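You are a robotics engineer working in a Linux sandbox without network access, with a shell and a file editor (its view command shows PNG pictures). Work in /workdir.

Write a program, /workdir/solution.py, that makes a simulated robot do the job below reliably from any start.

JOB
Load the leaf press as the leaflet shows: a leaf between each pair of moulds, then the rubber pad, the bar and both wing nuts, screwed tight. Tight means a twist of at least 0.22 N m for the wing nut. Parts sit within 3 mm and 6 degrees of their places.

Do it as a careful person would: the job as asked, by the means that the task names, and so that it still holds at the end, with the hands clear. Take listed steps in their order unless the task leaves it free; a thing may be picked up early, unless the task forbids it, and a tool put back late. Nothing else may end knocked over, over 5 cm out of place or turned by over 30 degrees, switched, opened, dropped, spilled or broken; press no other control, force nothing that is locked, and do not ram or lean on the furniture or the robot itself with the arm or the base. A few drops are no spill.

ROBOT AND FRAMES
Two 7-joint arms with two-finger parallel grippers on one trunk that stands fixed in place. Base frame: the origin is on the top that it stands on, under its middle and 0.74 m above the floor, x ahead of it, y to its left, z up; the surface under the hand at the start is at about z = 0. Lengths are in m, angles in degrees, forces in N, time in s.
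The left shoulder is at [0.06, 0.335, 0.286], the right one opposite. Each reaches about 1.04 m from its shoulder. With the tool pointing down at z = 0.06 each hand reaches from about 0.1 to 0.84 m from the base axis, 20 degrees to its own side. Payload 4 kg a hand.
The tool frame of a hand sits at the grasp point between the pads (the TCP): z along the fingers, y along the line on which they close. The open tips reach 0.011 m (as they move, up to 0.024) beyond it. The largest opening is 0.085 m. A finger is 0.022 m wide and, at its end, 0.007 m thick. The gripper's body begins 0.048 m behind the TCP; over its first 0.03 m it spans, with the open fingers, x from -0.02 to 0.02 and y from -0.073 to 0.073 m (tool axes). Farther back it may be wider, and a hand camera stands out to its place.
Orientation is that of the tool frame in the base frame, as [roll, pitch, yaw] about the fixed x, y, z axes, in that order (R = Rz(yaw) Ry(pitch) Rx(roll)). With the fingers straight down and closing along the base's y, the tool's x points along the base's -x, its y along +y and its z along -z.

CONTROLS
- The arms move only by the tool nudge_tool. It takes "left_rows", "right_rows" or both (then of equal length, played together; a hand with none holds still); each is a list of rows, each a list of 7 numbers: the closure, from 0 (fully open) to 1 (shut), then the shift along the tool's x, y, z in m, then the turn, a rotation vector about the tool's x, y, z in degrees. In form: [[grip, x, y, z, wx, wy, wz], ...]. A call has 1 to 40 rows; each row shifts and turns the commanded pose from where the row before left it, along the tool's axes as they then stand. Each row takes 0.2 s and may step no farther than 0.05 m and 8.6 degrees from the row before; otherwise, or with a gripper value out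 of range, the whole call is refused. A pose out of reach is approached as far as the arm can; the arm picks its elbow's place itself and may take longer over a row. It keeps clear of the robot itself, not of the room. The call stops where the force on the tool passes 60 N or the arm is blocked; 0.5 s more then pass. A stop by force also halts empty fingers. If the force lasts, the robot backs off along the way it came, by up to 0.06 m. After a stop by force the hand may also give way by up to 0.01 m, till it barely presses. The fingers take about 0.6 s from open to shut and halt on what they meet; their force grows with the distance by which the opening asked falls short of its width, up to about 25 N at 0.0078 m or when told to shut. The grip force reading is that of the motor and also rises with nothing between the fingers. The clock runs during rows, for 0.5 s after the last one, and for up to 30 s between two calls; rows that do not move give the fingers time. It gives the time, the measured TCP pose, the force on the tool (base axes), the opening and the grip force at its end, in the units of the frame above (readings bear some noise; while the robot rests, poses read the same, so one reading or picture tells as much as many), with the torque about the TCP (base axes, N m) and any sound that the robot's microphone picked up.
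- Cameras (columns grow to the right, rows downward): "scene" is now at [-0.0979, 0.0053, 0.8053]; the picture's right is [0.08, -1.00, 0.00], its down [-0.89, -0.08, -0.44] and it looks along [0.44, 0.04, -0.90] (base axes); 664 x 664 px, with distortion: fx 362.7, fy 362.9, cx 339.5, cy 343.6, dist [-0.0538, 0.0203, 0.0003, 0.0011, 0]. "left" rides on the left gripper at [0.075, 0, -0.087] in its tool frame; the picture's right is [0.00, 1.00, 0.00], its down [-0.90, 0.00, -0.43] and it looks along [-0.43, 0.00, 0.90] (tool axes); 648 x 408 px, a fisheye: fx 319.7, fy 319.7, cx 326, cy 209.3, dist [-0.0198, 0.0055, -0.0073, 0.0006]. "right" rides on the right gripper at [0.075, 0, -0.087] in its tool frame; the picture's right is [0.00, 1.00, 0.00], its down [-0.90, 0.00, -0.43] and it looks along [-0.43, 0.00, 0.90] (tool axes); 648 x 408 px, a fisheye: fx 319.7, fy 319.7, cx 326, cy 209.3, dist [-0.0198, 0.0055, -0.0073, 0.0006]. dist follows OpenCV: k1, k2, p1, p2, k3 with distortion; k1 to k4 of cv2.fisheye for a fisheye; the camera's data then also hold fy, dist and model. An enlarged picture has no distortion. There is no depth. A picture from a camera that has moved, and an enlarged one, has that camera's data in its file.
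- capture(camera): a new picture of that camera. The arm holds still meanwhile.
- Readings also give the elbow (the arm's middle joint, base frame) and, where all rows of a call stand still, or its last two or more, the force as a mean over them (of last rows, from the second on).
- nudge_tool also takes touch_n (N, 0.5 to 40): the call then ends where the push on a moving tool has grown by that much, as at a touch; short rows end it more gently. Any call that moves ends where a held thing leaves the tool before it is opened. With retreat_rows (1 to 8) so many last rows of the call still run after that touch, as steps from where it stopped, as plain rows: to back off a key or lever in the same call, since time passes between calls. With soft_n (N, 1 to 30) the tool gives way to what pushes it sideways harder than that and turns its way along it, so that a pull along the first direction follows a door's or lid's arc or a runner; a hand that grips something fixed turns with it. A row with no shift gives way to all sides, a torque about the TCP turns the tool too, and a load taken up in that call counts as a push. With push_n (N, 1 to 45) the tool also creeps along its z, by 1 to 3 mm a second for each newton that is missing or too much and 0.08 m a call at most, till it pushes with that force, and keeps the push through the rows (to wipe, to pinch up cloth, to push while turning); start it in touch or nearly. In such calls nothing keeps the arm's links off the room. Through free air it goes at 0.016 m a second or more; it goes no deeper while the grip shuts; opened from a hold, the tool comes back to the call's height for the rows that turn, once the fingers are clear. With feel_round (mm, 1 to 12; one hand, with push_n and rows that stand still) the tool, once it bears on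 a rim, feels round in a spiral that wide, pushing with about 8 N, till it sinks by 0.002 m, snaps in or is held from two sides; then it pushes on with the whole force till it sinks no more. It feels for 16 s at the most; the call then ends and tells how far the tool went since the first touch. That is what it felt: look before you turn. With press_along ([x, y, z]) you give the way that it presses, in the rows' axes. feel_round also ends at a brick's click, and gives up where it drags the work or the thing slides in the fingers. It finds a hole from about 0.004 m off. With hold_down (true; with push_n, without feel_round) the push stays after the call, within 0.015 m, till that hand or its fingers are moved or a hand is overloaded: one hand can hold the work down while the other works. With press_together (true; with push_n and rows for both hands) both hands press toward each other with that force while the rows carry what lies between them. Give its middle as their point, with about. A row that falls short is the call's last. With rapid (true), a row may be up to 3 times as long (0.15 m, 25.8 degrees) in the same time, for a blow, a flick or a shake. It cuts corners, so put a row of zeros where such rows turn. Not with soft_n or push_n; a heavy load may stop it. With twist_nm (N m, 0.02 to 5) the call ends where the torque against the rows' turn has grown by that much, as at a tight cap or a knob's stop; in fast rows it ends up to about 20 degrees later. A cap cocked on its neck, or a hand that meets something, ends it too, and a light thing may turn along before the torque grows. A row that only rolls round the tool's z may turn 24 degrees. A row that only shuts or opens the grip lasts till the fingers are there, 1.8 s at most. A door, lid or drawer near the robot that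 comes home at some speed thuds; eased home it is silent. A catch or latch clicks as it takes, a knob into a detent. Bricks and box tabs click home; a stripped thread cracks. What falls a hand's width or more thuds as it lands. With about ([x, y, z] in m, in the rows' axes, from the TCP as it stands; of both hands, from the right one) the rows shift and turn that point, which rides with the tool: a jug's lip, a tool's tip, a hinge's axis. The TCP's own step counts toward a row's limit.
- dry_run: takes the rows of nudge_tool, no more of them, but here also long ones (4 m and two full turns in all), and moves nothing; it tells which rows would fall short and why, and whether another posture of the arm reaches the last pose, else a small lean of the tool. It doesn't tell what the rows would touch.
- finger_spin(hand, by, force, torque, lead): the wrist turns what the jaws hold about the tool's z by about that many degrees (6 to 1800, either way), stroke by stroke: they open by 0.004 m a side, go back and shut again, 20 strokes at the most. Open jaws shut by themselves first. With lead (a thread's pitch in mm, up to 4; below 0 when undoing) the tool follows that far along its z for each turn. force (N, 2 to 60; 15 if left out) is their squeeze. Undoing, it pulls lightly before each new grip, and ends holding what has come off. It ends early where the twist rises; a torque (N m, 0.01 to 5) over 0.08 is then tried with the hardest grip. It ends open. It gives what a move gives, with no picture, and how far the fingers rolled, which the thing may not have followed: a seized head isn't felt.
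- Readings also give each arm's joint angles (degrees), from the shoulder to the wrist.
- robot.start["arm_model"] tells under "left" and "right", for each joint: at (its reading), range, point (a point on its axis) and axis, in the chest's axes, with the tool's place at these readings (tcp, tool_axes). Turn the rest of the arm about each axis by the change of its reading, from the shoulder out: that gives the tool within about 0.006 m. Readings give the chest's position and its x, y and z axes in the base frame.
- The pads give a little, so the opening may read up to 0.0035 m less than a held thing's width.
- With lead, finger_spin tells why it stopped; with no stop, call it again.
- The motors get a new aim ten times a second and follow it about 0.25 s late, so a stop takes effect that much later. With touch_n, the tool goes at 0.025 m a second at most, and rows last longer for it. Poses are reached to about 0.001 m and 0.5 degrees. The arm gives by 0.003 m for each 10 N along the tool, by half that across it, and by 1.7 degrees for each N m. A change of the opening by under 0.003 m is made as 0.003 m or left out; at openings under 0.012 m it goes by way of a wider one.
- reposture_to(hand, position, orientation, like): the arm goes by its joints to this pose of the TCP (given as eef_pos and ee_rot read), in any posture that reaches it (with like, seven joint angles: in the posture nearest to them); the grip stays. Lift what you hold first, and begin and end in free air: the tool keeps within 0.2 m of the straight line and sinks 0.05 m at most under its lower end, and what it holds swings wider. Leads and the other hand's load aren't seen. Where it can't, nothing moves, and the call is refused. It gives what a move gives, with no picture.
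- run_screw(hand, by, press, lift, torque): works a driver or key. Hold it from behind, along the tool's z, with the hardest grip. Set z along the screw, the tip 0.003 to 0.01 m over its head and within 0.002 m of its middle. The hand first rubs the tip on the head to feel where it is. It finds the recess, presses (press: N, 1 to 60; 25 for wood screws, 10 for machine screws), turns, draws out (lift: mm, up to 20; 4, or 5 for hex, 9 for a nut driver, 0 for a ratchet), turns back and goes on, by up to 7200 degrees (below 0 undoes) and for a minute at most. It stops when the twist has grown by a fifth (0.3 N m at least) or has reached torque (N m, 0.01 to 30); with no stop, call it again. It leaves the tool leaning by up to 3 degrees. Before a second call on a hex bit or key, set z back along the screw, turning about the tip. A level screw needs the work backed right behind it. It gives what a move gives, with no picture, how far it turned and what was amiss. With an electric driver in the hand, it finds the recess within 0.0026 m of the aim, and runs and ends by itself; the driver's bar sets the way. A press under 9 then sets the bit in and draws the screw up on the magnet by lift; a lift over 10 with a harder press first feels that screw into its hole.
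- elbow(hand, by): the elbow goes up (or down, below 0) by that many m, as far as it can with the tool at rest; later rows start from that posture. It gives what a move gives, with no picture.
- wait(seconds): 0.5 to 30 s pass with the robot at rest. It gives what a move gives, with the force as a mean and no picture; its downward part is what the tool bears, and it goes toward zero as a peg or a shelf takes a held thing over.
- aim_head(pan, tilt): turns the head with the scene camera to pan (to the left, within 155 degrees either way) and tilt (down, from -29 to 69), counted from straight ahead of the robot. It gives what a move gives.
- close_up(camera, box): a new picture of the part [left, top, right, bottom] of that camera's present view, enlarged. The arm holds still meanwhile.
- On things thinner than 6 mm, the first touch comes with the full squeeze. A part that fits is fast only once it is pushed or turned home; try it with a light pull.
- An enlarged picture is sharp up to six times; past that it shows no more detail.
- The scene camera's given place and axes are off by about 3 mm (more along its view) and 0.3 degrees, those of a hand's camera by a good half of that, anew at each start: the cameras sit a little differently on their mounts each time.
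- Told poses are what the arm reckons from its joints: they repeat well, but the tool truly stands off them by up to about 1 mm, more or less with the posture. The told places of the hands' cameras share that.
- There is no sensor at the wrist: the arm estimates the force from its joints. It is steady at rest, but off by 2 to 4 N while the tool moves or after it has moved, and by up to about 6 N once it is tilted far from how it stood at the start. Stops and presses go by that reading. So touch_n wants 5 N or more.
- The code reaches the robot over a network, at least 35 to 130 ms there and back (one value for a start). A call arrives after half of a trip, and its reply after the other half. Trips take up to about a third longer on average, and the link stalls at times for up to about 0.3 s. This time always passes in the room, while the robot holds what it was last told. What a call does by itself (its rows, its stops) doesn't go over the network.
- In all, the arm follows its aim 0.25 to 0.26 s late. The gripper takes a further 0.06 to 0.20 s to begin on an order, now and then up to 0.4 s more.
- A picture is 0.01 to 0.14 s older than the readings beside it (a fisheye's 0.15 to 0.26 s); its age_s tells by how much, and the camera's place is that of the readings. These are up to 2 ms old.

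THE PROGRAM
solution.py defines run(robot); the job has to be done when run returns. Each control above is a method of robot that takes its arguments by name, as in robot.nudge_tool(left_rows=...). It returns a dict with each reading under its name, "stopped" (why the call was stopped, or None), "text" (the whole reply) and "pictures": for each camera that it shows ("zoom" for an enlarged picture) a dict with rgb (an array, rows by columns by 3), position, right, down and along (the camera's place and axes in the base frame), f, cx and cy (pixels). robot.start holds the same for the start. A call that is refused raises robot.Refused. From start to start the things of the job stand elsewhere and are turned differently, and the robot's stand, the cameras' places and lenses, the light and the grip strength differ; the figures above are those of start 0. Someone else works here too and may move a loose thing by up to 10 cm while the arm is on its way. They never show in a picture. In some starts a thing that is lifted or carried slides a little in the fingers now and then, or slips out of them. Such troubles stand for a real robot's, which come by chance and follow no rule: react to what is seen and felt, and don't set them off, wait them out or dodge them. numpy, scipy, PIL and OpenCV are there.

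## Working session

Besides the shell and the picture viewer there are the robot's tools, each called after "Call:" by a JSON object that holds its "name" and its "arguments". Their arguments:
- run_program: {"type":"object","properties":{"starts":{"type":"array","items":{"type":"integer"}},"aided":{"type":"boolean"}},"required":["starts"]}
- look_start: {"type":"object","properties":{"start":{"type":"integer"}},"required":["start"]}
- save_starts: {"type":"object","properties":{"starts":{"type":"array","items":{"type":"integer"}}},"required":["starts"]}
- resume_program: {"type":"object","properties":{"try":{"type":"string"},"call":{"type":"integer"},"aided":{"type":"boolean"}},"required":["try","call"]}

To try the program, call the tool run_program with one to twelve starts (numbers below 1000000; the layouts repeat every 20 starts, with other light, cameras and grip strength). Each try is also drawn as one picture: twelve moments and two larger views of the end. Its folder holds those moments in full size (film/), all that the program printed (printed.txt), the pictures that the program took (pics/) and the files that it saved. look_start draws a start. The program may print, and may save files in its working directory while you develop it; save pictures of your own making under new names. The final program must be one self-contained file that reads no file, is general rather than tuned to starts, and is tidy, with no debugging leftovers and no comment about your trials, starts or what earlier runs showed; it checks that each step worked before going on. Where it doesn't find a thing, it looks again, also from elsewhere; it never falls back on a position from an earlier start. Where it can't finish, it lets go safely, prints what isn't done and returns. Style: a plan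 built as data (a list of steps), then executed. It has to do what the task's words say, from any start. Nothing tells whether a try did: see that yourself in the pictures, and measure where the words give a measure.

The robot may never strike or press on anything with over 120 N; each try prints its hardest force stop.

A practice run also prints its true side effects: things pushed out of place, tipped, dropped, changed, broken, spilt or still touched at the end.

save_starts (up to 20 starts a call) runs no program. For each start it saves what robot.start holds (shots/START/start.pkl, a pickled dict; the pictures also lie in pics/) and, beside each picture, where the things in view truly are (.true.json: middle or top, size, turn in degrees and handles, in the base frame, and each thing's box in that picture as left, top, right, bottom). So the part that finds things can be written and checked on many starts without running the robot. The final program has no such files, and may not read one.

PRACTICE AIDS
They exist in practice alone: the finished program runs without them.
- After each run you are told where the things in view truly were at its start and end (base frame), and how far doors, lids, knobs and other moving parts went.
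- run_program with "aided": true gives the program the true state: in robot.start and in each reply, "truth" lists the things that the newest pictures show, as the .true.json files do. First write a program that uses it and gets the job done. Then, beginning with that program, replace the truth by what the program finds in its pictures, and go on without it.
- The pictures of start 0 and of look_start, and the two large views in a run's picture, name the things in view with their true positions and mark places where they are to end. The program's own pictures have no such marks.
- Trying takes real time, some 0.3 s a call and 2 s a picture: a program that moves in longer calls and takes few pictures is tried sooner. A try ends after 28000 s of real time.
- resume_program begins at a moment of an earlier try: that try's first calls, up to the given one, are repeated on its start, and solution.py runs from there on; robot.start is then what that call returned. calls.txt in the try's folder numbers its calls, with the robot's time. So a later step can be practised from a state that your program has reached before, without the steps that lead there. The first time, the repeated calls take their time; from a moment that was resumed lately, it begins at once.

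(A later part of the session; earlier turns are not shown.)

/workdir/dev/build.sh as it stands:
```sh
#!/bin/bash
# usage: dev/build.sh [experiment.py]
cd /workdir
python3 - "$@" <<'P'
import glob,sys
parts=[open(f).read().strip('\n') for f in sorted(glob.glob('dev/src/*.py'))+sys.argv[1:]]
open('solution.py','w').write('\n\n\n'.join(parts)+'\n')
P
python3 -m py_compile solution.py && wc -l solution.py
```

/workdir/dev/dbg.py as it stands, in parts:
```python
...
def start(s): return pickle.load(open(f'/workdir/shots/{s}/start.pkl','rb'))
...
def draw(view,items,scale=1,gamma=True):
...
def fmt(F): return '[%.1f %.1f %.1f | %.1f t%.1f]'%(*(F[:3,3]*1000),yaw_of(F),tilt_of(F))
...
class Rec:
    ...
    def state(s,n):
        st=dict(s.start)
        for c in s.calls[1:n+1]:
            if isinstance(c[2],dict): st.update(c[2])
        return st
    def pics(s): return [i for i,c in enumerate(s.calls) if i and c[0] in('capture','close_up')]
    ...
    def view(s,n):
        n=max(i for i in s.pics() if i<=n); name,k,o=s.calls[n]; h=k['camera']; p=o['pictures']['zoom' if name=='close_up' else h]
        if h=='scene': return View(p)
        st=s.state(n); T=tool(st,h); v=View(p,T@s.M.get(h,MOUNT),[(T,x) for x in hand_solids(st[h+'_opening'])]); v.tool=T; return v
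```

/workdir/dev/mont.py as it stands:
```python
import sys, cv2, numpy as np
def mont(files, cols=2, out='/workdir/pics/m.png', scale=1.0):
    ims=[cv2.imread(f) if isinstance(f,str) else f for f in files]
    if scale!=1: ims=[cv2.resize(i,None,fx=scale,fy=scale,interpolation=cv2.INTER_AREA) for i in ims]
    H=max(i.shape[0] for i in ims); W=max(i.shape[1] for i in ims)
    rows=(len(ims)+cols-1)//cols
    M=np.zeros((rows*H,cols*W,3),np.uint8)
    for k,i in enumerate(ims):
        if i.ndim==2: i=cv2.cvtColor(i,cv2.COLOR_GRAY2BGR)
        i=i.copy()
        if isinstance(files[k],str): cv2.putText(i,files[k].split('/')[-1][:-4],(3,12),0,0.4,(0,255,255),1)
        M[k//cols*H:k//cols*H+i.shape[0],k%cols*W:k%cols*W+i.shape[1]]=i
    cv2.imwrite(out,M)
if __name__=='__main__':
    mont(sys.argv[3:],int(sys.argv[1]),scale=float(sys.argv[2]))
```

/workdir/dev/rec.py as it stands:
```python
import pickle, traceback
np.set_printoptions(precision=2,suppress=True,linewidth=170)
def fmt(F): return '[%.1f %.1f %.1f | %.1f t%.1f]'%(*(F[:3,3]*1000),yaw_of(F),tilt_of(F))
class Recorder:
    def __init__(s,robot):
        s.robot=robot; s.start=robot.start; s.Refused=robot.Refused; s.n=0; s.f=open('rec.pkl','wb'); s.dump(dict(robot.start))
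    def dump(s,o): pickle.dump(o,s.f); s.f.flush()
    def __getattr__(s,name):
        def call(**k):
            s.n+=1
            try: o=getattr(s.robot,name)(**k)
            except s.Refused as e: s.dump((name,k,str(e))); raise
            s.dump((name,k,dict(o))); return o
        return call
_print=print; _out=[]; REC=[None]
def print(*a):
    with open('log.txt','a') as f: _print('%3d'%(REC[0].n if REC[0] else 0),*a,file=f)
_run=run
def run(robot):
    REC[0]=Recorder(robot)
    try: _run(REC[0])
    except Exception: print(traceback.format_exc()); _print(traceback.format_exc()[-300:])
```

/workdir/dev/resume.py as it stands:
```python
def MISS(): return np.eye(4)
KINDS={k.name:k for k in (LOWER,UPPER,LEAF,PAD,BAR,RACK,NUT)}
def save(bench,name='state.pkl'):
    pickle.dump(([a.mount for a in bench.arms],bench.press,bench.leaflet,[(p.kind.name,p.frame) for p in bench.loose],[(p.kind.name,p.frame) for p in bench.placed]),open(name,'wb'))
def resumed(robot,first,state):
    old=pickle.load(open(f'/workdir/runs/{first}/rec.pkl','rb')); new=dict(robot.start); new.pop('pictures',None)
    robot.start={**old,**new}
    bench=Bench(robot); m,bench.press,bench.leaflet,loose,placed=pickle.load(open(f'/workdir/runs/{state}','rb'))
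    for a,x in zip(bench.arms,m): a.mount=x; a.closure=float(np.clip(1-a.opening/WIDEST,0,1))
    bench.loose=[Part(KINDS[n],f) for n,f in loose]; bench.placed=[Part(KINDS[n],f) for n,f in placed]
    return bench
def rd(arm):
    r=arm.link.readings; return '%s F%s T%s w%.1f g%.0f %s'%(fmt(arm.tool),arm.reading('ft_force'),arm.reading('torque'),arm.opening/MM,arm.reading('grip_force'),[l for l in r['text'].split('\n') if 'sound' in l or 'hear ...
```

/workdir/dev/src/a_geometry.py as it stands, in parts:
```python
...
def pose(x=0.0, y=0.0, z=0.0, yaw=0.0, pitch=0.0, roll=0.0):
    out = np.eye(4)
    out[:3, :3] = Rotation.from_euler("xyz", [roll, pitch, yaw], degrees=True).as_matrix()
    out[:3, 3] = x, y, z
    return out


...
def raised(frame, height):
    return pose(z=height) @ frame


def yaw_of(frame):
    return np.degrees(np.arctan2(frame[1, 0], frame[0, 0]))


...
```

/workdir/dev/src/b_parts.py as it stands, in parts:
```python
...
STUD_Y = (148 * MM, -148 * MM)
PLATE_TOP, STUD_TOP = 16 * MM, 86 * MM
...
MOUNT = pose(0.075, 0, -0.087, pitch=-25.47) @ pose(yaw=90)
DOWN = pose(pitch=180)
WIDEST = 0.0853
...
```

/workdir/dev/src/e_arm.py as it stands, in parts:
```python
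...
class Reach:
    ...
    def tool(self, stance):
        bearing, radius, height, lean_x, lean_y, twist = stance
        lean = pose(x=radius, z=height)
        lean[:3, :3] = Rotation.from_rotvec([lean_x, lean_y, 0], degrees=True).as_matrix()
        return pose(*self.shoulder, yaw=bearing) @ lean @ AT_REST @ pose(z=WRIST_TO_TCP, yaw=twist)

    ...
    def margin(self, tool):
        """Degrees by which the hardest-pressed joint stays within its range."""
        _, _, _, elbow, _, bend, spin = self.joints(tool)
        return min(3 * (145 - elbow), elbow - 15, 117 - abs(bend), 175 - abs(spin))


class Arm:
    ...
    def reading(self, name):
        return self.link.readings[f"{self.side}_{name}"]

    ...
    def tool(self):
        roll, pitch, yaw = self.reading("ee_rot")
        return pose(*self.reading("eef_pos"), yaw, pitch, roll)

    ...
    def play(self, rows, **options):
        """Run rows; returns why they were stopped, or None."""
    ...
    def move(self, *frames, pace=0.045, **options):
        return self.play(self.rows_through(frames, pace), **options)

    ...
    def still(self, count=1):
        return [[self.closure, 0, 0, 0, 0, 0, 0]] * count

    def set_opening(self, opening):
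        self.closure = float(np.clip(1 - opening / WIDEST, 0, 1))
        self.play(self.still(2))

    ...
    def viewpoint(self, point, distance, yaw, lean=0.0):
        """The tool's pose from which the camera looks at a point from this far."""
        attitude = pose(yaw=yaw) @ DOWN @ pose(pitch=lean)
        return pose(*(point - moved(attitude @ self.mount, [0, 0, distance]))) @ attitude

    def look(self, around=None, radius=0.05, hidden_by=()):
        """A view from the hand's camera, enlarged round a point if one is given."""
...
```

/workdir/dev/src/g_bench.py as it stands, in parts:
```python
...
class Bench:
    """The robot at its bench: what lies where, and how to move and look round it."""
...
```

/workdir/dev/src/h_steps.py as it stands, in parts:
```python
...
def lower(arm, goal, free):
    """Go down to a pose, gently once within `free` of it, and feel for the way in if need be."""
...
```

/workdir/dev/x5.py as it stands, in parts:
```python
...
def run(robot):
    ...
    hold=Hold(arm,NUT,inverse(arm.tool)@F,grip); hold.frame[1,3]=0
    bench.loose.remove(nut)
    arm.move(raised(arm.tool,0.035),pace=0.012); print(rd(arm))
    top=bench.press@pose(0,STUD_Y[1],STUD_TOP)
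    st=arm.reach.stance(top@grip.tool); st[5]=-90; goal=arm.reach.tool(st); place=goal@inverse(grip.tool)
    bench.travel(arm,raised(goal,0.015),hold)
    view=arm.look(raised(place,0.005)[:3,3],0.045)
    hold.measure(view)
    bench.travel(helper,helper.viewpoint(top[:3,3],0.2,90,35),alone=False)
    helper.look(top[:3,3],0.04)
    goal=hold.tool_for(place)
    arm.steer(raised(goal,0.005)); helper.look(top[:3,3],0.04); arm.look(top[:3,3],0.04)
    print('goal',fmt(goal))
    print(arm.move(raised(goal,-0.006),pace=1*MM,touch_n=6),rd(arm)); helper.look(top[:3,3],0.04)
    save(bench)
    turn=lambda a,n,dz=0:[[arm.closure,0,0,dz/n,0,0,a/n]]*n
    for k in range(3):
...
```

```bash
cd /workdir && cut -c1-170 runs/011_start10/log.txt | head -8; cat > /tmp/h.py <<'E'
exec(open('/workdir/dev/dbg.py').read())
class Rb: start=start(10)
b=Bench(Rb); h=b.arms[0]
top=np.array([0.338,-0.124,0.086])
for yaw in (-90,-120,-150):
  for lean in (-35,-20,20):
    T=h.viewpoint(top,0.25,yaw,lean); print(yaw,lean,fmt(T),(T@MOUNT)[:3,2],h.reach.margin(T))
E
python3 /tmp/h.py
```

```text
  3 sight [541.2 -303.4 0.0 | 2.6 t0.0] 0.9572610721211946
  9 None [540.6 -303.0 26.9 | 2.6 t179.9] F[-1.0, 2.2, 1.2] T[-0.26, -0.27, 0.19] w33.5 g0 []
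 10 [540.7 -303.0 26.8 | 2.6 t179.6] F[-2.0, 1.7, 1.1] T[-0.25, -0.33, 0.08] w18.9 g22 []
 11 [540.7 -303.3 61.5 | 2.6 t179.6] F[-1.3, 1.4, 1.1] T[-0.18, -0.21, 0.03] w18.9 g21 []
 14   in hand [0.7 0.1 1.3 | -0.3 t0.9] 0.92
 16 Traceback (most recent call last):
  File "solution.py", line 1273, in run
    try: _run(REC[0])
-90 -35 [338.0 -17.8 181.0 | 90.0 t145.0] [ 0.   -0.87 -0.49] 63.31790697341992
-90 -20 [338.0 -46.0 205.2 | 90.0 t160.0] [ 0.   -0.71 -0.7 ] 55.92970417236839
-90 20 [338.0 -140.9 227.5 | 90.0 t160.0] [ 0.  -0.1 -1. ] 14.818783877794516
-120 -35 [391.1 -32.0 181.0 | 60.0 t145.0] [-0.44 -0.75 -0.49] 57.25559791226978
-120 -20 [377.0 -56.5 205.2 | 60.0 t160.0] [-0.36 -0.62 -0.7 ] 58.27040748985405
-120 20 [329.6 -138.6 227.5 | 60.0 t160.0] [-0.05 -0.08 -1.  ] 26.78784436298021
-150 -35 [430.0 -70.9 181.0 | 30.0 t145.0] [-0.75 -0.44 -0.49] 30.730024367001093
-150 -20 [405.5 -85.0 205.2 | 30.0 t160.0] [-0.62 -0.36 -0.7 ] 39.52392059093583
-150 20 [323.4 -132.4 227.5 | 30.0 t160.0] [-0.08 -0.05 -1.  ] 41.927834460094275
```

```bash
cd /workdir && sed -i 's/helper.viewpoint(top\[:3,3\],0.2,90,35)/helper.viewpoint(top[:3,3],0.27,-90,-50)/' dev/x5.py && dev/build.sh dev/resume.py dev/x5.py dev/rec.py
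```

```text
1274 solution.py
```

Call:
{"name": "resume_program", "arguments": {"try": "010_start10", "call": 390}}

```text
start 10: the program ran to its end; ended at 685 s after 31 calls; force stops 0; side effects: lp nut1 is still touched; picture: runs/012_start10/film.png
truly, at the start (base frame, m): lower mould middle [0.256, 0.266, 0.011], turned -41.0 degrees; leaf blank middle [0.478, 0.403, 0.019], turned -97.0 degrees; upper mould middle [0.276, -0.211, 0.006], turned -118.0 degrees; lower mould middle [0.17, 0.364, 0.011], turned -89.0 degrees; leaf blank middle [0.471, 0.348, 0.019], turned -97.0 degrees; upper mould middle [0.263, -0.345, 0.006], turned -115.0 degrees; lower mould middle [0.358, 0.258, 0.011], turned -87.0 degrees; leaf blank middle [0.463, 0.292, 0.019], turned -97.0 degrees; upper mould middle [0.38, -0.226, 0.006], turned -86.0 degrees; lower mould middle [0.346, 0.369, 0.011], turned -77.0 degrees; leaf blank middle [0.456, 0.236, 0.019], turned -97.0 degrees; upper mould middle [0.347, -0.357, 0.006], turned 1.0 degrees; rubber pad middle [0.186, 0.024, 0.005], turned -71.0 degrees; press bar middle [0.46, -0.02, 0.008], turned -81.0 degrees; wing nut middle [0.461, -0.247, 0.01], turned -57.0 degrees; wing nut middle [0.542, -0.303, 0.012], turned 3.0 degrees
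truly, at the end (base frame, m): lower mould middle [0.337, 0.057, 0.027], turned -90.0 degrees; upper mould middle [0.337, 0.057, 0.036], turned 90.0 degrees; lower mould middle [0.339, -0.008, 0.027], turned 90.0 degrees; upper mould middle [0.339, -0.008, 0.036], turned -90.0 degrees; lower mould middle [0.337, 0.124, 0.027], turned -90.0 degrees; upper mould middle [0.337, 0.124, 0.036], turned 90.0 degrees; lower mould middle [0.338, -0.075, 0.027], turned -91.0 degrees; upper mould middle [0.338, -0.075, 0.036], turned 89.0 degrees; rubber pad middle [0.338, 0.023, 0.047], turned 90.0 degrees; press bar middle [0.338, 0.024, 0.059], turned -90.0 degrees; wing nut middle [0.461, -0.247, 0.01], turned -57.0 degrees; wing nut middle [0.338, -0.124, 0.085], turned -110.0 degrees; leaflet middle [0.633, 0.0, 0.133], turned -89.0 degrees; leaf rest middle [0.467, 0.32, 0.009], turned -97.0 degrees
```

```bash
cd /workdir && cut -c1-200 runs/012_start10/log.txt | grep -v "^left_"; cat > /tmp/v.py <<'E'
exec(open('/workdir/dev/dbg.py').read())
R=Rec(sys.argv[1]); P=R.pics(); print(P)
sel=[int(a) for a in sys.argv[4:]] or P
mont([draw(R.view(n),[]) for n in sel],int(sys.argv[2]),scale=float(sys.argv[3]))
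E
python3 /tmp/v.py 012_start10 4 0.5
```

```text
  3 sight [541.1 -303.2 0.0 | 2.2 t0.0] 0.9589652634203619
  6 None [541.3 -303.2 25.9 | 2.3 t179.8] F[-1.4, 0.9, 1.5] T[-0.19, -0.27, 0.13] w33.5 g0 []
  7 [541.2 -303.1 25.9 | 2.3 t179.8] F[-1.4, 1.0, 1.6] T[-0.18, -0.26, 0.14] w18.9 g22 []
  8 [540.9 -302.9 61.7 | 2.3 t179.9] F[-1.3, 1.6, 0.2] T[-0.18, -0.2, 0.05] w18.9 g21 []
 11   in hand [0.6 0.1 1.5 | 0.1 t1.0] 0.90
 21 goal [337.8 -124.3 110.4 | 126.6 t179.1]
 22 None [337.9 -124.5 104.0 | 126.5 t179.1] F[-0.9, 1.4, 0.1] T[-0.28, -0.1, 0.28] w18.9 g22 []
 24 turn None [337.2 -124.4 100.1 | 66.3 t179.0] F[-1.4, 0.1, 5.0] T[-0.16, -0.03, 0.12] w18.9 g22 []
 25 turn None [337.0 -124.1 99.8 | 6.2 t179.1] F[-5.3, 1.6, 3.6] T[-0.17, -0.3, 0.25] w18.9 g22 []
 26 turn None [337.6 -123.8 99.6 | -53.6 t179.2] F[-5.0, 1.9, 5.8] T[0.08, -0.35, 0.29] w18.9 g22 []
 27 6.73 times; it has an f, cx and cy of its own
 28 turn None [337.6 -123.8 99.4 | -83.6 t178.9] F[-2.8, 2.4, 4.8] T[-0.08, -0.11, 0.17] w18.9 g22 []
 29 turn None [337.7 -123.8 99.3 | -113.4 t178.8] F[-2.7, 3.6, 3.2] T[-0.18, -0.27, 0.18] w18.9 g22 []
 30 pull stopped in row 4 (right hand): the force on the tool changed by as much as was asked; the commanded pose now lies on the row's line, as far along as the tool got [337.6 -123.8 99.3 | -113.5 t
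[3, 11, 14, 20, 21, 23, 27, 31]
```

View /workdir/pics/m.png

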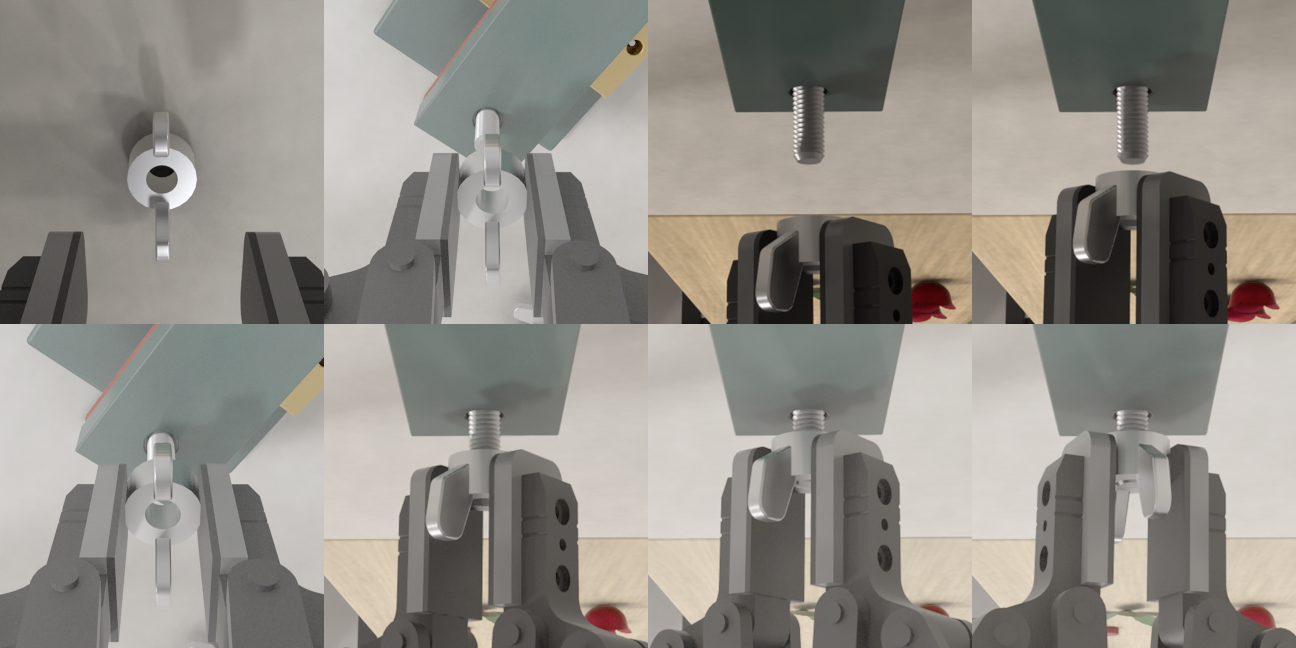

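```bash
cd /workdir && tail -2 runs/012_start10/calls.txt; cat > dev/x6.py <<'E'
def run(robot):
    bench=resumed(robot,'009_start10','012_start10/state.pkl')
    arm,helper=bench.arms[1],bench.arms[0]; arm.closure=1-0.005/WIDEST
    top=bench.press@pose(0,STUD_Y[1],STUD_TOP)
    turn=lambda a,n,dz=0:[[arm.closure,0,0,dz/n,0,0,a/n]]*n
    print(rd(arm),arm.reading('joint angles'))
    for k in range(16):
        t0=bench.link.readings['time_s']
        arm.closure=1-0.05/WIDEST
        rows=arm.still(2)+turn(-180,8)
        arm.play(rows); print('  back',rd(arm))
        arm.closure=1-0.005/WIDEST
        arm.play(arm.still(2)); print('  shut',rd(arm))
        s=arm.play(turn(180,12,0.000625),twist_nm=0.35); print('turn',k,s,rd(arm),bench.link.readings['time_s']-t0)
        if k%4==0 or s: helper.look(top[:3,3],0.04)
        if s: break
    print(arm.link.readings['text'])
    print([t for t in arm.link.readings.get('truth',[]) if 'nut' in str(t)])
    for k in range(6):
        s=arm.play(turn(5,2)); print('more',s,rd(arm))
    arm.set_opening(0.04); print(rd(arm)); arm.move(raised(arm.tool,0.04)); helper.look(top[:3,3],0.04);  print([t for t in arm.link.readings.get('truth',[]) if 'nut' in str(t)])
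E
dev/build.sh dev/resume.py dev/x6.py dev/rec.py
```

```text
420 684.9 s nudge_tool
421 685.0 s close_up
1260 solution.py
```

Call:
{"name": "resume_program", "arguments": {"try": "012_start10", "call": 421, "aided": true}}

```text
start 10: the program ran to its end; ended at 756 s after 33 calls; force stops 0; side effects: none; picture: runs/013_start10/film.png
truly, at the start (base frame, m): lower mould middle [0.256, 0.266, 0.011], turned -41.0 degrees; leaf blank middle [0.478, 0.403, 0.019], turned -97.0 degrees; upper mould middle [0.276, -0.211, 0.006], turned -118.0 degrees; lower mould middle [0.17, 0.364, 0.011], turned -89.0 degrees; leaf blank middle [0.471, 0.348, 0.019], turned -97.0 degrees; upper mould middle [0.263, -0.345, 0.006], turned -115.0 degrees; lower mould middle [0.358, 0.258, 0.011], turned -87.0 degrees; leaf blank middle [0.463, 0.292, 0.019], turned -97.0 degrees; upper mould middle [0.38, -0.226, 0.006], turned -86.0 degrees; lower mould middle [0.346, 0.369, 0.011], turned -77.0 degrees; leaf blank middle [0.456, 0.236, 0.019], turned -97.0 degrees; upper mould middle [0.347, -0.357, 0.006], turned 1.0 degrees; rubber pad middle [0.186, 0.024, 0.005], turned -71.0 degrees; press bar middle [0.46, -0.02, 0.008], turned -81.0 degrees; wing nut middle [0.461, -0.247, 0.01], turned -57.0 degrees; wing nut middle [0.542, -0.303, 0.012], turned 3.0 degrees
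truly, at the end (base frame, m): lower mould middle [0.337, 0.057, 0.027], turned -90.0 degrees; upper mould middle [0.337, 0.057, 0.036], turned 90.0 degrees; lower mould middle [0.339, -0.008, 0.027], turned 90.0 degrees; upper mould middle [0.339, -0.008, 0.036], turned -90.0 degrees; lower mould middle [0.337, 0.124, 0.027], turned -90.0 degrees; upper mould middle [0.337, 0.124, 0.036], turned 90.0 degrees; lower mould middle [0.338, -0.075, 0.027], turned -91.0 degrees; upper mould middle [0.338, -0.075, 0.036], turned 89.0 degrees; rubber pad middle [0.338, 0.024, 0.047], turned 90.0 degrees; press bar middle [0.338, 0.025, 0.059], turned -90.0 degrees; wing nut middle [0.461, -0.247, 0.01], turned -57.0 degrees; wing nut middle [0.338, -0.124, 0.081], turned 90.0 degrees; leaflet middle [0.633, 0.0, 0.133], turned -89.0 degrees; leaf rest middle [0.467, 0.32, 0.009], turned -97.0 degrees
```

```bash
cd /workdir && cut -c1-330 runs/013_start10/log.txt | grep -v "^left_"; python3 /tmp/v.py 013_start10 4 0.5
```

```text
  0 [337.6 -123.8 99.3 | -113.5 t178.7] F[-1.9, 1.9, 0.5] T[-0.17, -0.33, 0.11] w18.9 g22 [] [60.2, 25.2, 30.6, 124.2, -21.6, 34.5, -127.7]
  1   back [338.2 -124.8 99.8 | 66.9 t178.9] F[-0.5, 1.4, -0.7] T[-0.18, -0.12, 0.13] w49.9 g0 []
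  2   shut [337.5 -124.5 99.6 | 66.7 t179.1] F[-2.8, 2.7, -0.4] T[-0.26, -0.09, 0.16] w18.9 g22 []
  3 turn 0 None [337.5 -124.3 98.3 | -113.7 t179.1] F[-2.2, 0.4, 0.9] T[-0.18, -0.25, 0.09] w17.7 g22 [] 8.200000000000045
  5   back [338.4 -123.7 98.1 | 67.0 t178.6] F[-1.6, 1.0, -0.4] T[-0.11, -0.32, 0.19] w49.9 g0 []
  6   shut [337.6 -124.1 98.2 | 66.4 t179.1] F[-3.8, 0.8, 0.8] T[-0.04, -0.27, 0.17] w17.7 g22 []
  7 turn 1 None [337.6 -124.0 97.4 | -113.6 t178.9] F[-2.4, 1.8, 0.1] T[-0.1, -0.35, 0.06] w17.7 g22 [] 8.5
  8   back [337.9 -124.5 97.1 | 66.6 t178.8] F[-1.8, 1.3, 0.9] T[-0.23, -0.28, 0.13] w49.9 g0 []
  9   shut [337.6 -124.1 97.0 | 66.6 t178.9] F[-2.3, 1.6, 1.0] T[-0.1, -0.2, 0.12] w17.7 g22 []
 10 turn 2 None [337.6 -123.8 96.0 | -113.5 t178.9] F[-2.1, 1.6, 0.2] T[-0.04, -0.28, 0.19] w17.7 g22 [] 8.299999999999955
 11   back [337.8 -124.3 95.5 | 66.6 t179.0] F[-1.2, 0.9, 0.8] T[-0.11, -0.21, 0.1] w49.9 g0 []
 12   shut [337.3 -124.4 95.5 | 66.6 t179.0] F[-0.2, 0.2, 0.7] T[-0.11, -0.25, 0.16] w17.7 g22 []
 13 turn 3 None [337.8 -123.6 94.9 | -113.8 t178.7] F[-0.5, 3.5, 0.9] T[-0.03, -0.43, 0.13] w17.7 g22 [] 9.100000000000023
 14   back [337.8 -123.8 95.4 | 66.6 t178.8] F[-1.2, 0.4, 0.8] T[-0.08, -0.23, 0.11] w49.9 g0 []
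 15   shut [337.8 -123.8 95.0 | 66.5 t178.9] F[1.3, -0.3, 1.9] T[-0.1, -0.22, 0.07] w17.7 g22 []
 16 turn 4 None [337.7 -124.2 94.2 | -113.4 t178.7] F[-0.8, 0.1, 3.1] T[-0.12, -0.23, 0.24] w17.7 g22 [] 9.299999999999955
 18   back [338.1 -124.4 94.0 | 66.8 t178.8] F[-2.0, 0.0, 0.7] T[-0.04, -0.31, 0.03] w49.9 g0 []
 19   shut [337.7 -124.3 93.4 | 66.6 t178.9] F[-1.1, -0.3, 0.7] T[-0.04, -0.3, 0.08] w17.7 g21 []
 20 turn 5 None [337.6 -123.7 92.8 | -113.6 t178.7] F[-0.9, 3.3, 0.7] T[-0.03, -0.2, 0.16] w17.7 g22 [] 8.700000000000045
 21   back [337.7 -124.2 92.5 | 66.9 t178.8] F[-0.6, 0.4, 0.7] T[-0.03, -0.04, 0.05] w49.9 g0 []
 22   shut [337.5 -124.5 91.7 | 66.2 t178.9] F[-0.8, 0.9, 1.1] T[-0.13, -0.11, 0.02] w17.7 g21 []
 23 turn 6 stopped in row 11 (right hand): the torque grew by the amount asked; the commanded pose is now the measured one [337.9 -123.3 91.2 | -84.4 t179.4] F[-1.6, 1.5, 0.8] T[0.02, -0.29, -0.02] w17.7 g22 [] 9.899999999999977
 24 6.74 times; it has an f, cx and cy of its own
 24 [{'name': 'wing nut', 'centre': [0.461, -0.247, 0.01], 'size': [0.041, 0.019, 0.023], 'yaw': -57.0, 'tilt': 90, 'foot_top_z': [0.0, 0.019]}, {'name': 'wing nut', 'centre': [0.338, -0.124, 0.081], 'size': [0.041, 0.019, 0.023], 'yaw': 119.0, 'tilt': 0, 'foot_top_z': [0.069, 0.092]}]
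 25 more None [338.0 -123.2 91.2 | -88.6 t179.6] F[-1.8, 0.4, 0.2] T[-0.12, -0.41, 0.22] w17.7 g22 []
 26 more None [338.0 -123.2 91.2 | -93.8 t179.6] F[-1.0, 0.3, 0.5] T[-0.02, -0.2, 0.17] w17.7 g22 []
 27 more None [338.0 -123.3 91.1 | -98.7 t179.6] F[-1.2, 0.4, 1.9] T[-0.24, -0.3, 0.22] w17.7 g22 []
 28 more None [338.0 -123.4 91.1 | -103.5 t179.4] F[0.2, 1.3, 0.9] T[-0.19, 0.1, 0.28] w17.7 g22 []
 29 more None [338.1 -123.3 91.1 | -108.6 t179.6] F[0.1, -0.1, 1.2] T[0.03, 0.13, 0.29] w17.7 g22 []
 30 more None [338.1 -123.4 91.1 | -113.5 t179.5] F[-0.1, 0.3, 0.2] T[-0.15, 0.0, 0.35] w17.7 g22 []
 31 [338.8 -123.4 91.2 | -114.1 t179.4] F[-1.6, 0.7, 0.4] T[-0.03, -0.22, 0.01] w39.7 g0 []
 33 [{'name': 'wing nut', 'centre': [0.461, -0.247, 0.01], 'size': [0.041, 0.019, 0.023], 'yaw': -57.0, 'tilt': 90, 'foot_top_z': [0.0, 0.019]}, {'name': 'wing nut', 'centre': [0.338, -0.124, 0.081], 'size': [0.041, 0.019, 0.023], 'yaw': 90.0, 'tilt': 0, 'foot_top_z': [0.069, 0.092]}]
[4, 17, 24, 33]
```

View /workdir/pics/m.png

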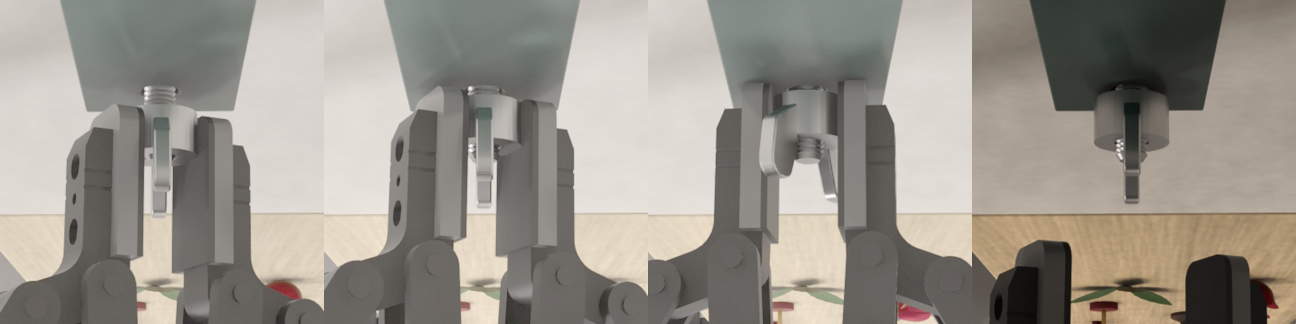

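```bash
cd /workdir && cp runs/012_start10/state.pkl runs/013_start10/ && cat > dev/x7.py <<'E'
def run(robot):
    bench=resumed(robot,'009_start10','012_start10/state.pkl')
    arm,helper=bench.arms[1],bench.arms[0]
    top=bench.press@pose(0,STUD_Y[1],STUD_TOP)
    at=lambda yaw: pose(0.3378,-0.124,0.0945,yaw)@DOWN
    def nut():
        helper.look(top[:3,3],0.04); return [(t['yaw'],t['foot_top_z'][0]) for t in arm.link.readings.get('truth',[]) if 'nut' in t['name'] and t['centre'][2]>0.05]
    y0=yaw_of(arm.tool@DOWN); print(y0)
    arm.closure=1-0.05/WIDEST; arm.move(at(y0),pace=0.01)
    turn=lambda a,n,dz=0:[[arm.closure,0,0,dz/n,0,0,a/n]]*n
    for k in range(6):
        arm.closure=1-0.05/WIDEST
        arm.play(arm.still(2)+turn(-180,8)); arm.move(at(y0+180)); print('  back',rd(arm))
        arm.closure=1-0.005/WIDEST
        arm.play(arm.still(2)); print('  shut',rd(arm))
        for j in range(6):
            s=arm.play(turn(30,3)+arm.still(3)); print('turn',k,s,rd(arm),nut() if j%2 else '')
            if arm.reading('torque')[2]>0.75 or arm.opening>0.021: break
        else: continue
        break
    print(nut())
    arm.set_opening(0.04); print(rd(arm)); arm.move(raised(arm.tool,0.04)); print(nut())
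E
dev/build.sh dev/resume.py dev/x7.py dev/rec.py; tail -2 runs/013_start10/calls.txt
```

```text
1261 solution.py
453 756.2 s nudge_tool
454 756.3 s close_up
```

Call:
{"name": "resume_program", "arguments": {"try": "013_start10", "call": 454, "aided": true}}

```text
start 10: the program ran to its end; ended at 851 s after 65 calls; force stops 0; side effects: none; picture: runs/014_start10/film.png
truly, at the start (base frame, m): lower mould middle [0.256, 0.266, 0.011], turned -41.0 degrees; leaf blank middle [0.478, 0.403, 0.019], turned -97.0 degrees; upper mould middle [0.276, -0.211, 0.006], turned -118.0 degrees; lower mould middle [0.17, 0.364, 0.011], turned -89.0 degrees; leaf blank middle [0.471, 0.348, 0.019], turned -97.0 degrees; upper mould middle [0.263, -0.345, 0.006], turned -115.0 degrees; lower mould middle [0.358, 0.258, 0.011], turned -87.0 degrees; leaf blank middle [0.463, 0.292, 0.019], turned -97.0 degrees; upper mould middle [0.38, -0.226, 0.006], turned -86.0 degrees; lower mould middle [0.346, 0.369, 0.011], turned -77.0 degrees; leaf blank middle [0.456, 0.236, 0.019], turned -97.0 degrees; upper mould middle [0.347, -0.357, 0.006], turned 1.0 degrees; rubber pad middle [0.186, 0.024, 0.005], turned -71.0 degrees; press bar middle [0.46, -0.02, 0.008], turned -81.0 degrees; wing nut middle [0.461, -0.247, 0.01], turned -57.0 degrees; wing nut middle [0.542, -0.303, 0.012], turned 3.0 degrees
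truly, at the end (base frame, m): lower mould middle [0.337, 0.057, 0.027], turned -90.0 degrees; upper mould middle [0.337, 0.057, 0.036], turned 90.0 degrees; lower mould middle [0.339, -0.008, 0.027], turned 90.0 degrees; upper mould middle [0.339, -0.008, 0.036], turned -90.0 degrees; lower mould middle [0.337, 0.124, 0.027], turned -90.0 degrees; upper mould middle [0.337, 0.124, 0.036], turned 90.0 degrees; lower mould middle [0.338, -0.075, 0.027], turned -91.0 degrees; upper mould middle [0.338, -0.075, 0.036], turned 89.0 degrees; rubber pad middle [0.339, 0.024, 0.048], turned 90.0 degrees; press bar middle [0.338, 0.025, 0.06], turned -90.0 degrees; wing nut middle [0.461, -0.247, 0.01], turned -57.0 degrees; wing nut middle [0.338, -0.124, 0.078], turned -56.0 degrees; leaflet middle [0.633, 0.0, 0.133], turned -89.0 degrees; leaf rest middle [0.467, 0.32, 0.009], turned -97.0 degrees
```

```bash
cd /workdir && cut -c1-200 runs/014_start10/log.txt | grep -v "^left_" | tail -34; python3 /tmp/v.py 014_start10 4 0.5 $(python3 -c "print(40,55,61,65)")
```

```text
 16   shut [337.7 -124.6 93.8 | 65.7 t179.7] F[0.7, -0.1, 0.8] T[-0.16, -0.24, 0.14] w17.7 g22 []
 17 turn 1 None [337.3 -124.2 93.7 | 35.8 t179.7] F[0.3, -1.8, 1.1] T[-0.15, -0.05, 0.22] w17.7 g22 [] 
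 19 turn 1 None [336.8 -124.0 93.5 | 5.7 t179.9] F[-2.3, -0.3, -0.1] T[0.07, -0.4, 0.1] w17.7 g22 [] [(-151.0, 0.068)]
 20 turn 1 None [336.9 -123.5 93.4 | -24.3 t179.9] F[-2.0, 0.7, -0.3] T[0.06, -0.34, 0.14] w17.7 g22 [] 
 22 turn 1 None [337.5 -123.1 93.2 | -54.3 t179.8] F[-0.3, 4.5, 0.0] T[-0.21, -0.35, 0.13] w17.7 g22 [] [(149.0, 0.068)]
 23 turn 1 None [337.9 -123.0 93.1 | -84.1 t179.7] F[-0.3, 2.8, 0.5] T[0.2, -0.44, 0.18] w17.7 g22 [] 
 25 turn 1 None [338.2 -123.1 93.3 | -114.2 t179.6] F[0.4, 3.6, 1.2] T[-0.19, -0.37, 0.15] w17.7 g22 [] [(89.0, 0.068)]
 27   back [337.1 -123.8 94.8 | 65.8 t179.8] F[-1.6, 0.9, 0.6] T[-0.07, -0.4, 0.07] w49.9 g0 []
 28   shut [337.6 -124.0 94.9 | 65.8 t179.7] F[0.4, 0.0, 0.1] T[-0.15, -0.45, 0.08] w17.7 g21 []
 29 turn 2 None [337.6 -123.9 94.7 | 35.7 t179.7] F[-1.3, 0.9, 0.4] T[-0.14, -0.13, 0.05] w17.7 g21 [] 
 31 turn 2 None [337.4 -123.7 94.6 | 5.7 t179.9] F[-3.0, 0.3, 0.6] T[0.02, -0.43, 0.03] w17.7 g22 [] [(29.0, 0.068)]
 32 turn 2 None [337.4 -123.5 94.5 | -24.3 t180.0] F[-1.7, 0.3, 0.0] T[-0.06, -0.21, -0.08] w17.7 g22 [] 
 34 turn 2 None [337.5 -123.5 94.3 | -54.2 t180.0] F[-1.9, 1.5, -0.8] T[-0.18, -0.32, 0.1] w17.7 g22 [] [(-31.0, 0.068)]
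 35 turn 2 None [337.7 -123.5 94.1 | -84.5 t179.9] F[-1.1, 3.6, 0.8] T[-0.14, -0.39, 0.15] w17.7 g22 [] 
 37 turn 2 None [337.8 -123.5 94.0 | -114.2 t180.0] F[0.2, 1.6, 0.4] T[0.04, -0.33, 0.09] w17.7 g22 [] [(-91.0, 0.067)]
 39   back [337.0 -123.9 94.4 | 65.6 t179.9] F[-1.5, 0.7, 1.5] T[-0.07, -0.27, 0.19] w49.9 g0 []
 40   shut [337.7 -124.2 94.6 | 65.6 t179.8] F[0.9, -0.2, 1.3] T[-0.12, -0.26, 0.18] w17.7 g22 []
 41 turn 3 None [337.6 -124.0 94.5 | 35.5 t179.8] F[-0.7, 0.3, 1.5] T[-0.1, -0.31, 0.08] w17.7 g22 [] 
 43 turn 3 None [337.6 -123.9 94.4 | 5.4 t179.9] F[-1.3, 0.9, 0.6] T[-0.14, -0.22, 0.15] w17.7 g21 [] [(-151.0, 0.067)]
 44 turn 3 None [337.6 -123.7 94.3 | -24.5 t179.9] F[-2.4, 0.8, -0.1] T[-0.15, -0.32, 0.07] w17.7 g22 [] 
 46 turn 3 None [337.7 -123.7 94.2 | -54.5 t179.8] F[0.8, 1.1, -1.8] T[-0.06, -0.38, 0.09] w17.7 g21 [] [(149.0, 0.067)]
 47 turn 3 None [337.9 -123.3 93.8 | -84.4 t179.7] F[2.3, 2.4, 0.5] T[-0.21, -0.25, 0.16] w17.7 g21 [] 
 49 turn 3 None [338.1 -123.4 93.7 | -114.5 t179.8] F[1.6, 1.0, 1.2] T[0.02, -0.3, 0.15] w17.7 g22 [] [(89.0, 0.067)]
 51   back [337.3 -123.8 94.5 | 65.8 t179.7] F[-1.9, 1.2, 1.0] T[-0.17, -0.29, 0.14] w49.9 g0 []
 52   shut [338.0 -124.0 94.6 | 66.3 t179.6] F[0.6, 1.5, 0.9] T[-0.17, -0.21, 0.09] w17.7 g22 []
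 53 turn 4 None [337.8 -123.9 94.5 | 36.3 t179.5] F[1.9, -1.1, 0.2] T[0.12, -0.24, 0.19] w17.7 g22 [] 
 55 turn 4 None [337.7 -123.7 94.4 | 6.1 t179.6] F[-0.6, 0.7, 0.8] T[-0.06, -0.15, 0.14] w17.7 g22 [] [(29.0, 0.067)]
 56 turn 4 None [337.7 -123.6 94.3 | -24.0 t179.6] F[0.2, 3.3, 0.0] T[0.03, -0.21, 0.19] w17.7 g22 [] 
 58 turn 4 None [337.8 -123.3 94.2 | -54.0 t179.6] F[1.7, 3.7, 0.6] T[-0.12, -0.39, 0.11] w17.7 g22 [] [(-30.0, 0.066)]
 59 turn 4 None [338.0 -123.5 94.1 | -83.9 t179.5] F[1.9, 2.6, 0.9] T[0.09, -0.21, 0.31] w18.0 g22 [] 
 61 turn 4 None [337.6 -119.7 93.3 | -112.7 t179.3] F[0.3, 8.0, 0.1] T[0.09, -0.34, 0.75] w31.6 g21 [] [(-56.0, 0.066)]
 62 [(-56.0, 0.066)]
 63 [337.7 -119.8 93.5 | -112.5 t179.2] F[-0.6, 1.2, 1.2] T[-0.23, -0.05, 0.16] w40.0 g0 []
 65 [(-56.0, 0.066)]
[7, 10, 13, 19, 22, 25, 31, 34, 37, 43, 46, 49, 55, 58, 61, 62, 65]
```

View /workdir/pics/m.png

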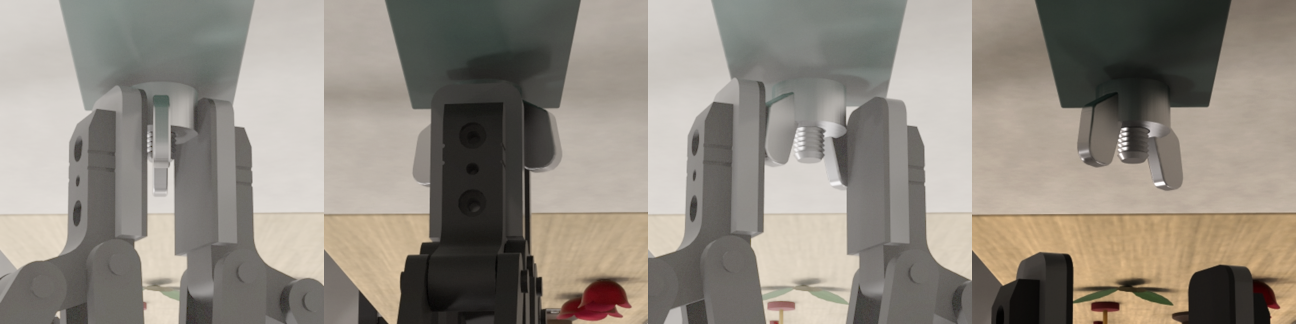

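```bash
cd /workdir
cp /tmp/v.py dev/v.py; cat > /tmp/a.py <<'E'
exec(open('/workdir/dev/dbg.py').read())
R=Rec('014_start10')
for n in (7,49,55,58,61,65):
    print(n,[(t['name'][:6],t['centre'][2],t['tilt'],t['foot_top_z']) for t in R.calls[n][2]['truth'] if t['name'] in('press bar','rubber pad') or 'nut' in t['name'] and t['centre'][2]>0.05])
print([l for c in R.calls[1:] for l in c[2]['text'].split('\n') if 'sound' in l.lower() or 'mic' in l.lower()])
R=Rec('009_start8'); v=R.view(128); v2=R.view(117)
for i in range(118,129):
    c=R.calls[i]; st=R.state(i); print(i,c[0], c[2]['stopped'], fmt(tool(st,'left')), st['left_ft_force'], st['left_opening'])
mont([draw(v2,[]),draw(v,[])],2)
E
python3 /tmp/a.py
```

```text
7 [('rubber', 0.047, 0, [0.042, 0.051]), ('press ', 0.059, 0, [0.051, 0.067]), ('wing n', 0.081, 0, [0.069, 0.092])]
49 [('rubber', 0.047, 0, [0.042, 0.051]), ('press ', 0.059, 0, [0.051, 0.067]), ('wing n', 0.078, 0, [0.067, 0.09])]
55 [('rubber', 0.047, 0, [0.041, 0.052]), ('press ', 0.059, 0, [0.05, 0.068]), ('wing n', 0.078, 0, [0.067, 0.09])]
58 [('rubber', 0.048, 1, [0.041, 0.054]), ('press ', 0.06, 1, [0.05, 0.07]), ('wing n', 0.078, 0, [0.066, 0.089])]
61 [('rubber', 0.048, 1, [0.041, 0.056]), ('press ', 0.061, 1, [0.05, 0.072]), ('wing n', 0.078, 0, [0.066, 0.089])]
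65 [('rubber', 0.048, 1, [0.041, 0.054]), ('press ', 0.06, 1, [0.05, 0.07]), ('wing n', 0.078, 0, [0.066, 0.089])]
[]
118 nudge_tool None [172.7 389.6 54.1 | -25.9 t145.8] [-2.3, 0.4, 3.0] 0.0565
119 nudge_tool None [173.9 389.3 53.3 | -26.3 t146.3] [-1.6, 0.9, 0.1] 0.0565
120 nudge_tool None [173.9 389.4 54.3 | -25.4 t146.1] [-2.3, -0.2, 2.2] 0.0565
121 nudge_tool None [172.8 389.6 54.5 | -26.4 t145.8] [-2.4, 0.5, 2.0] 0.0565
122 nudge_tool None [173.6 389.7 54.3 | -25.9 t145.8] [-2.3, 1.2, 2.0] 0.0565
123 nudge_tool None [173.7 390.4 28.8 | -25.8 t146.2] [-3.0, 0.1, 2.1] 0.0565
124 nudge_tool None [173.8 390.3 28.6 | -26.3 t146.3] [-3.0, 0.6, 1.7] 0.0439
125 nudge_tool None [173.4 390.1 63.9 | -26.2 t146.3] [-0.9, 1.1, 1.4] 0.0439
126 nudge_tool None [301.9 -9.2 87.6 | -0.1 t146.3] [-5.1, 0.9, -1.0] 0.0439
127 wait None [302.0 -8.7 87.9 | -0.1 t146.4] [-5.8, 1.0, -1.1] 0.0439
128 close_up None [302.0 -8.7 87.9 | -0.1 t146.4] [-5.8, 1.0, -1.1] 0.0439
```

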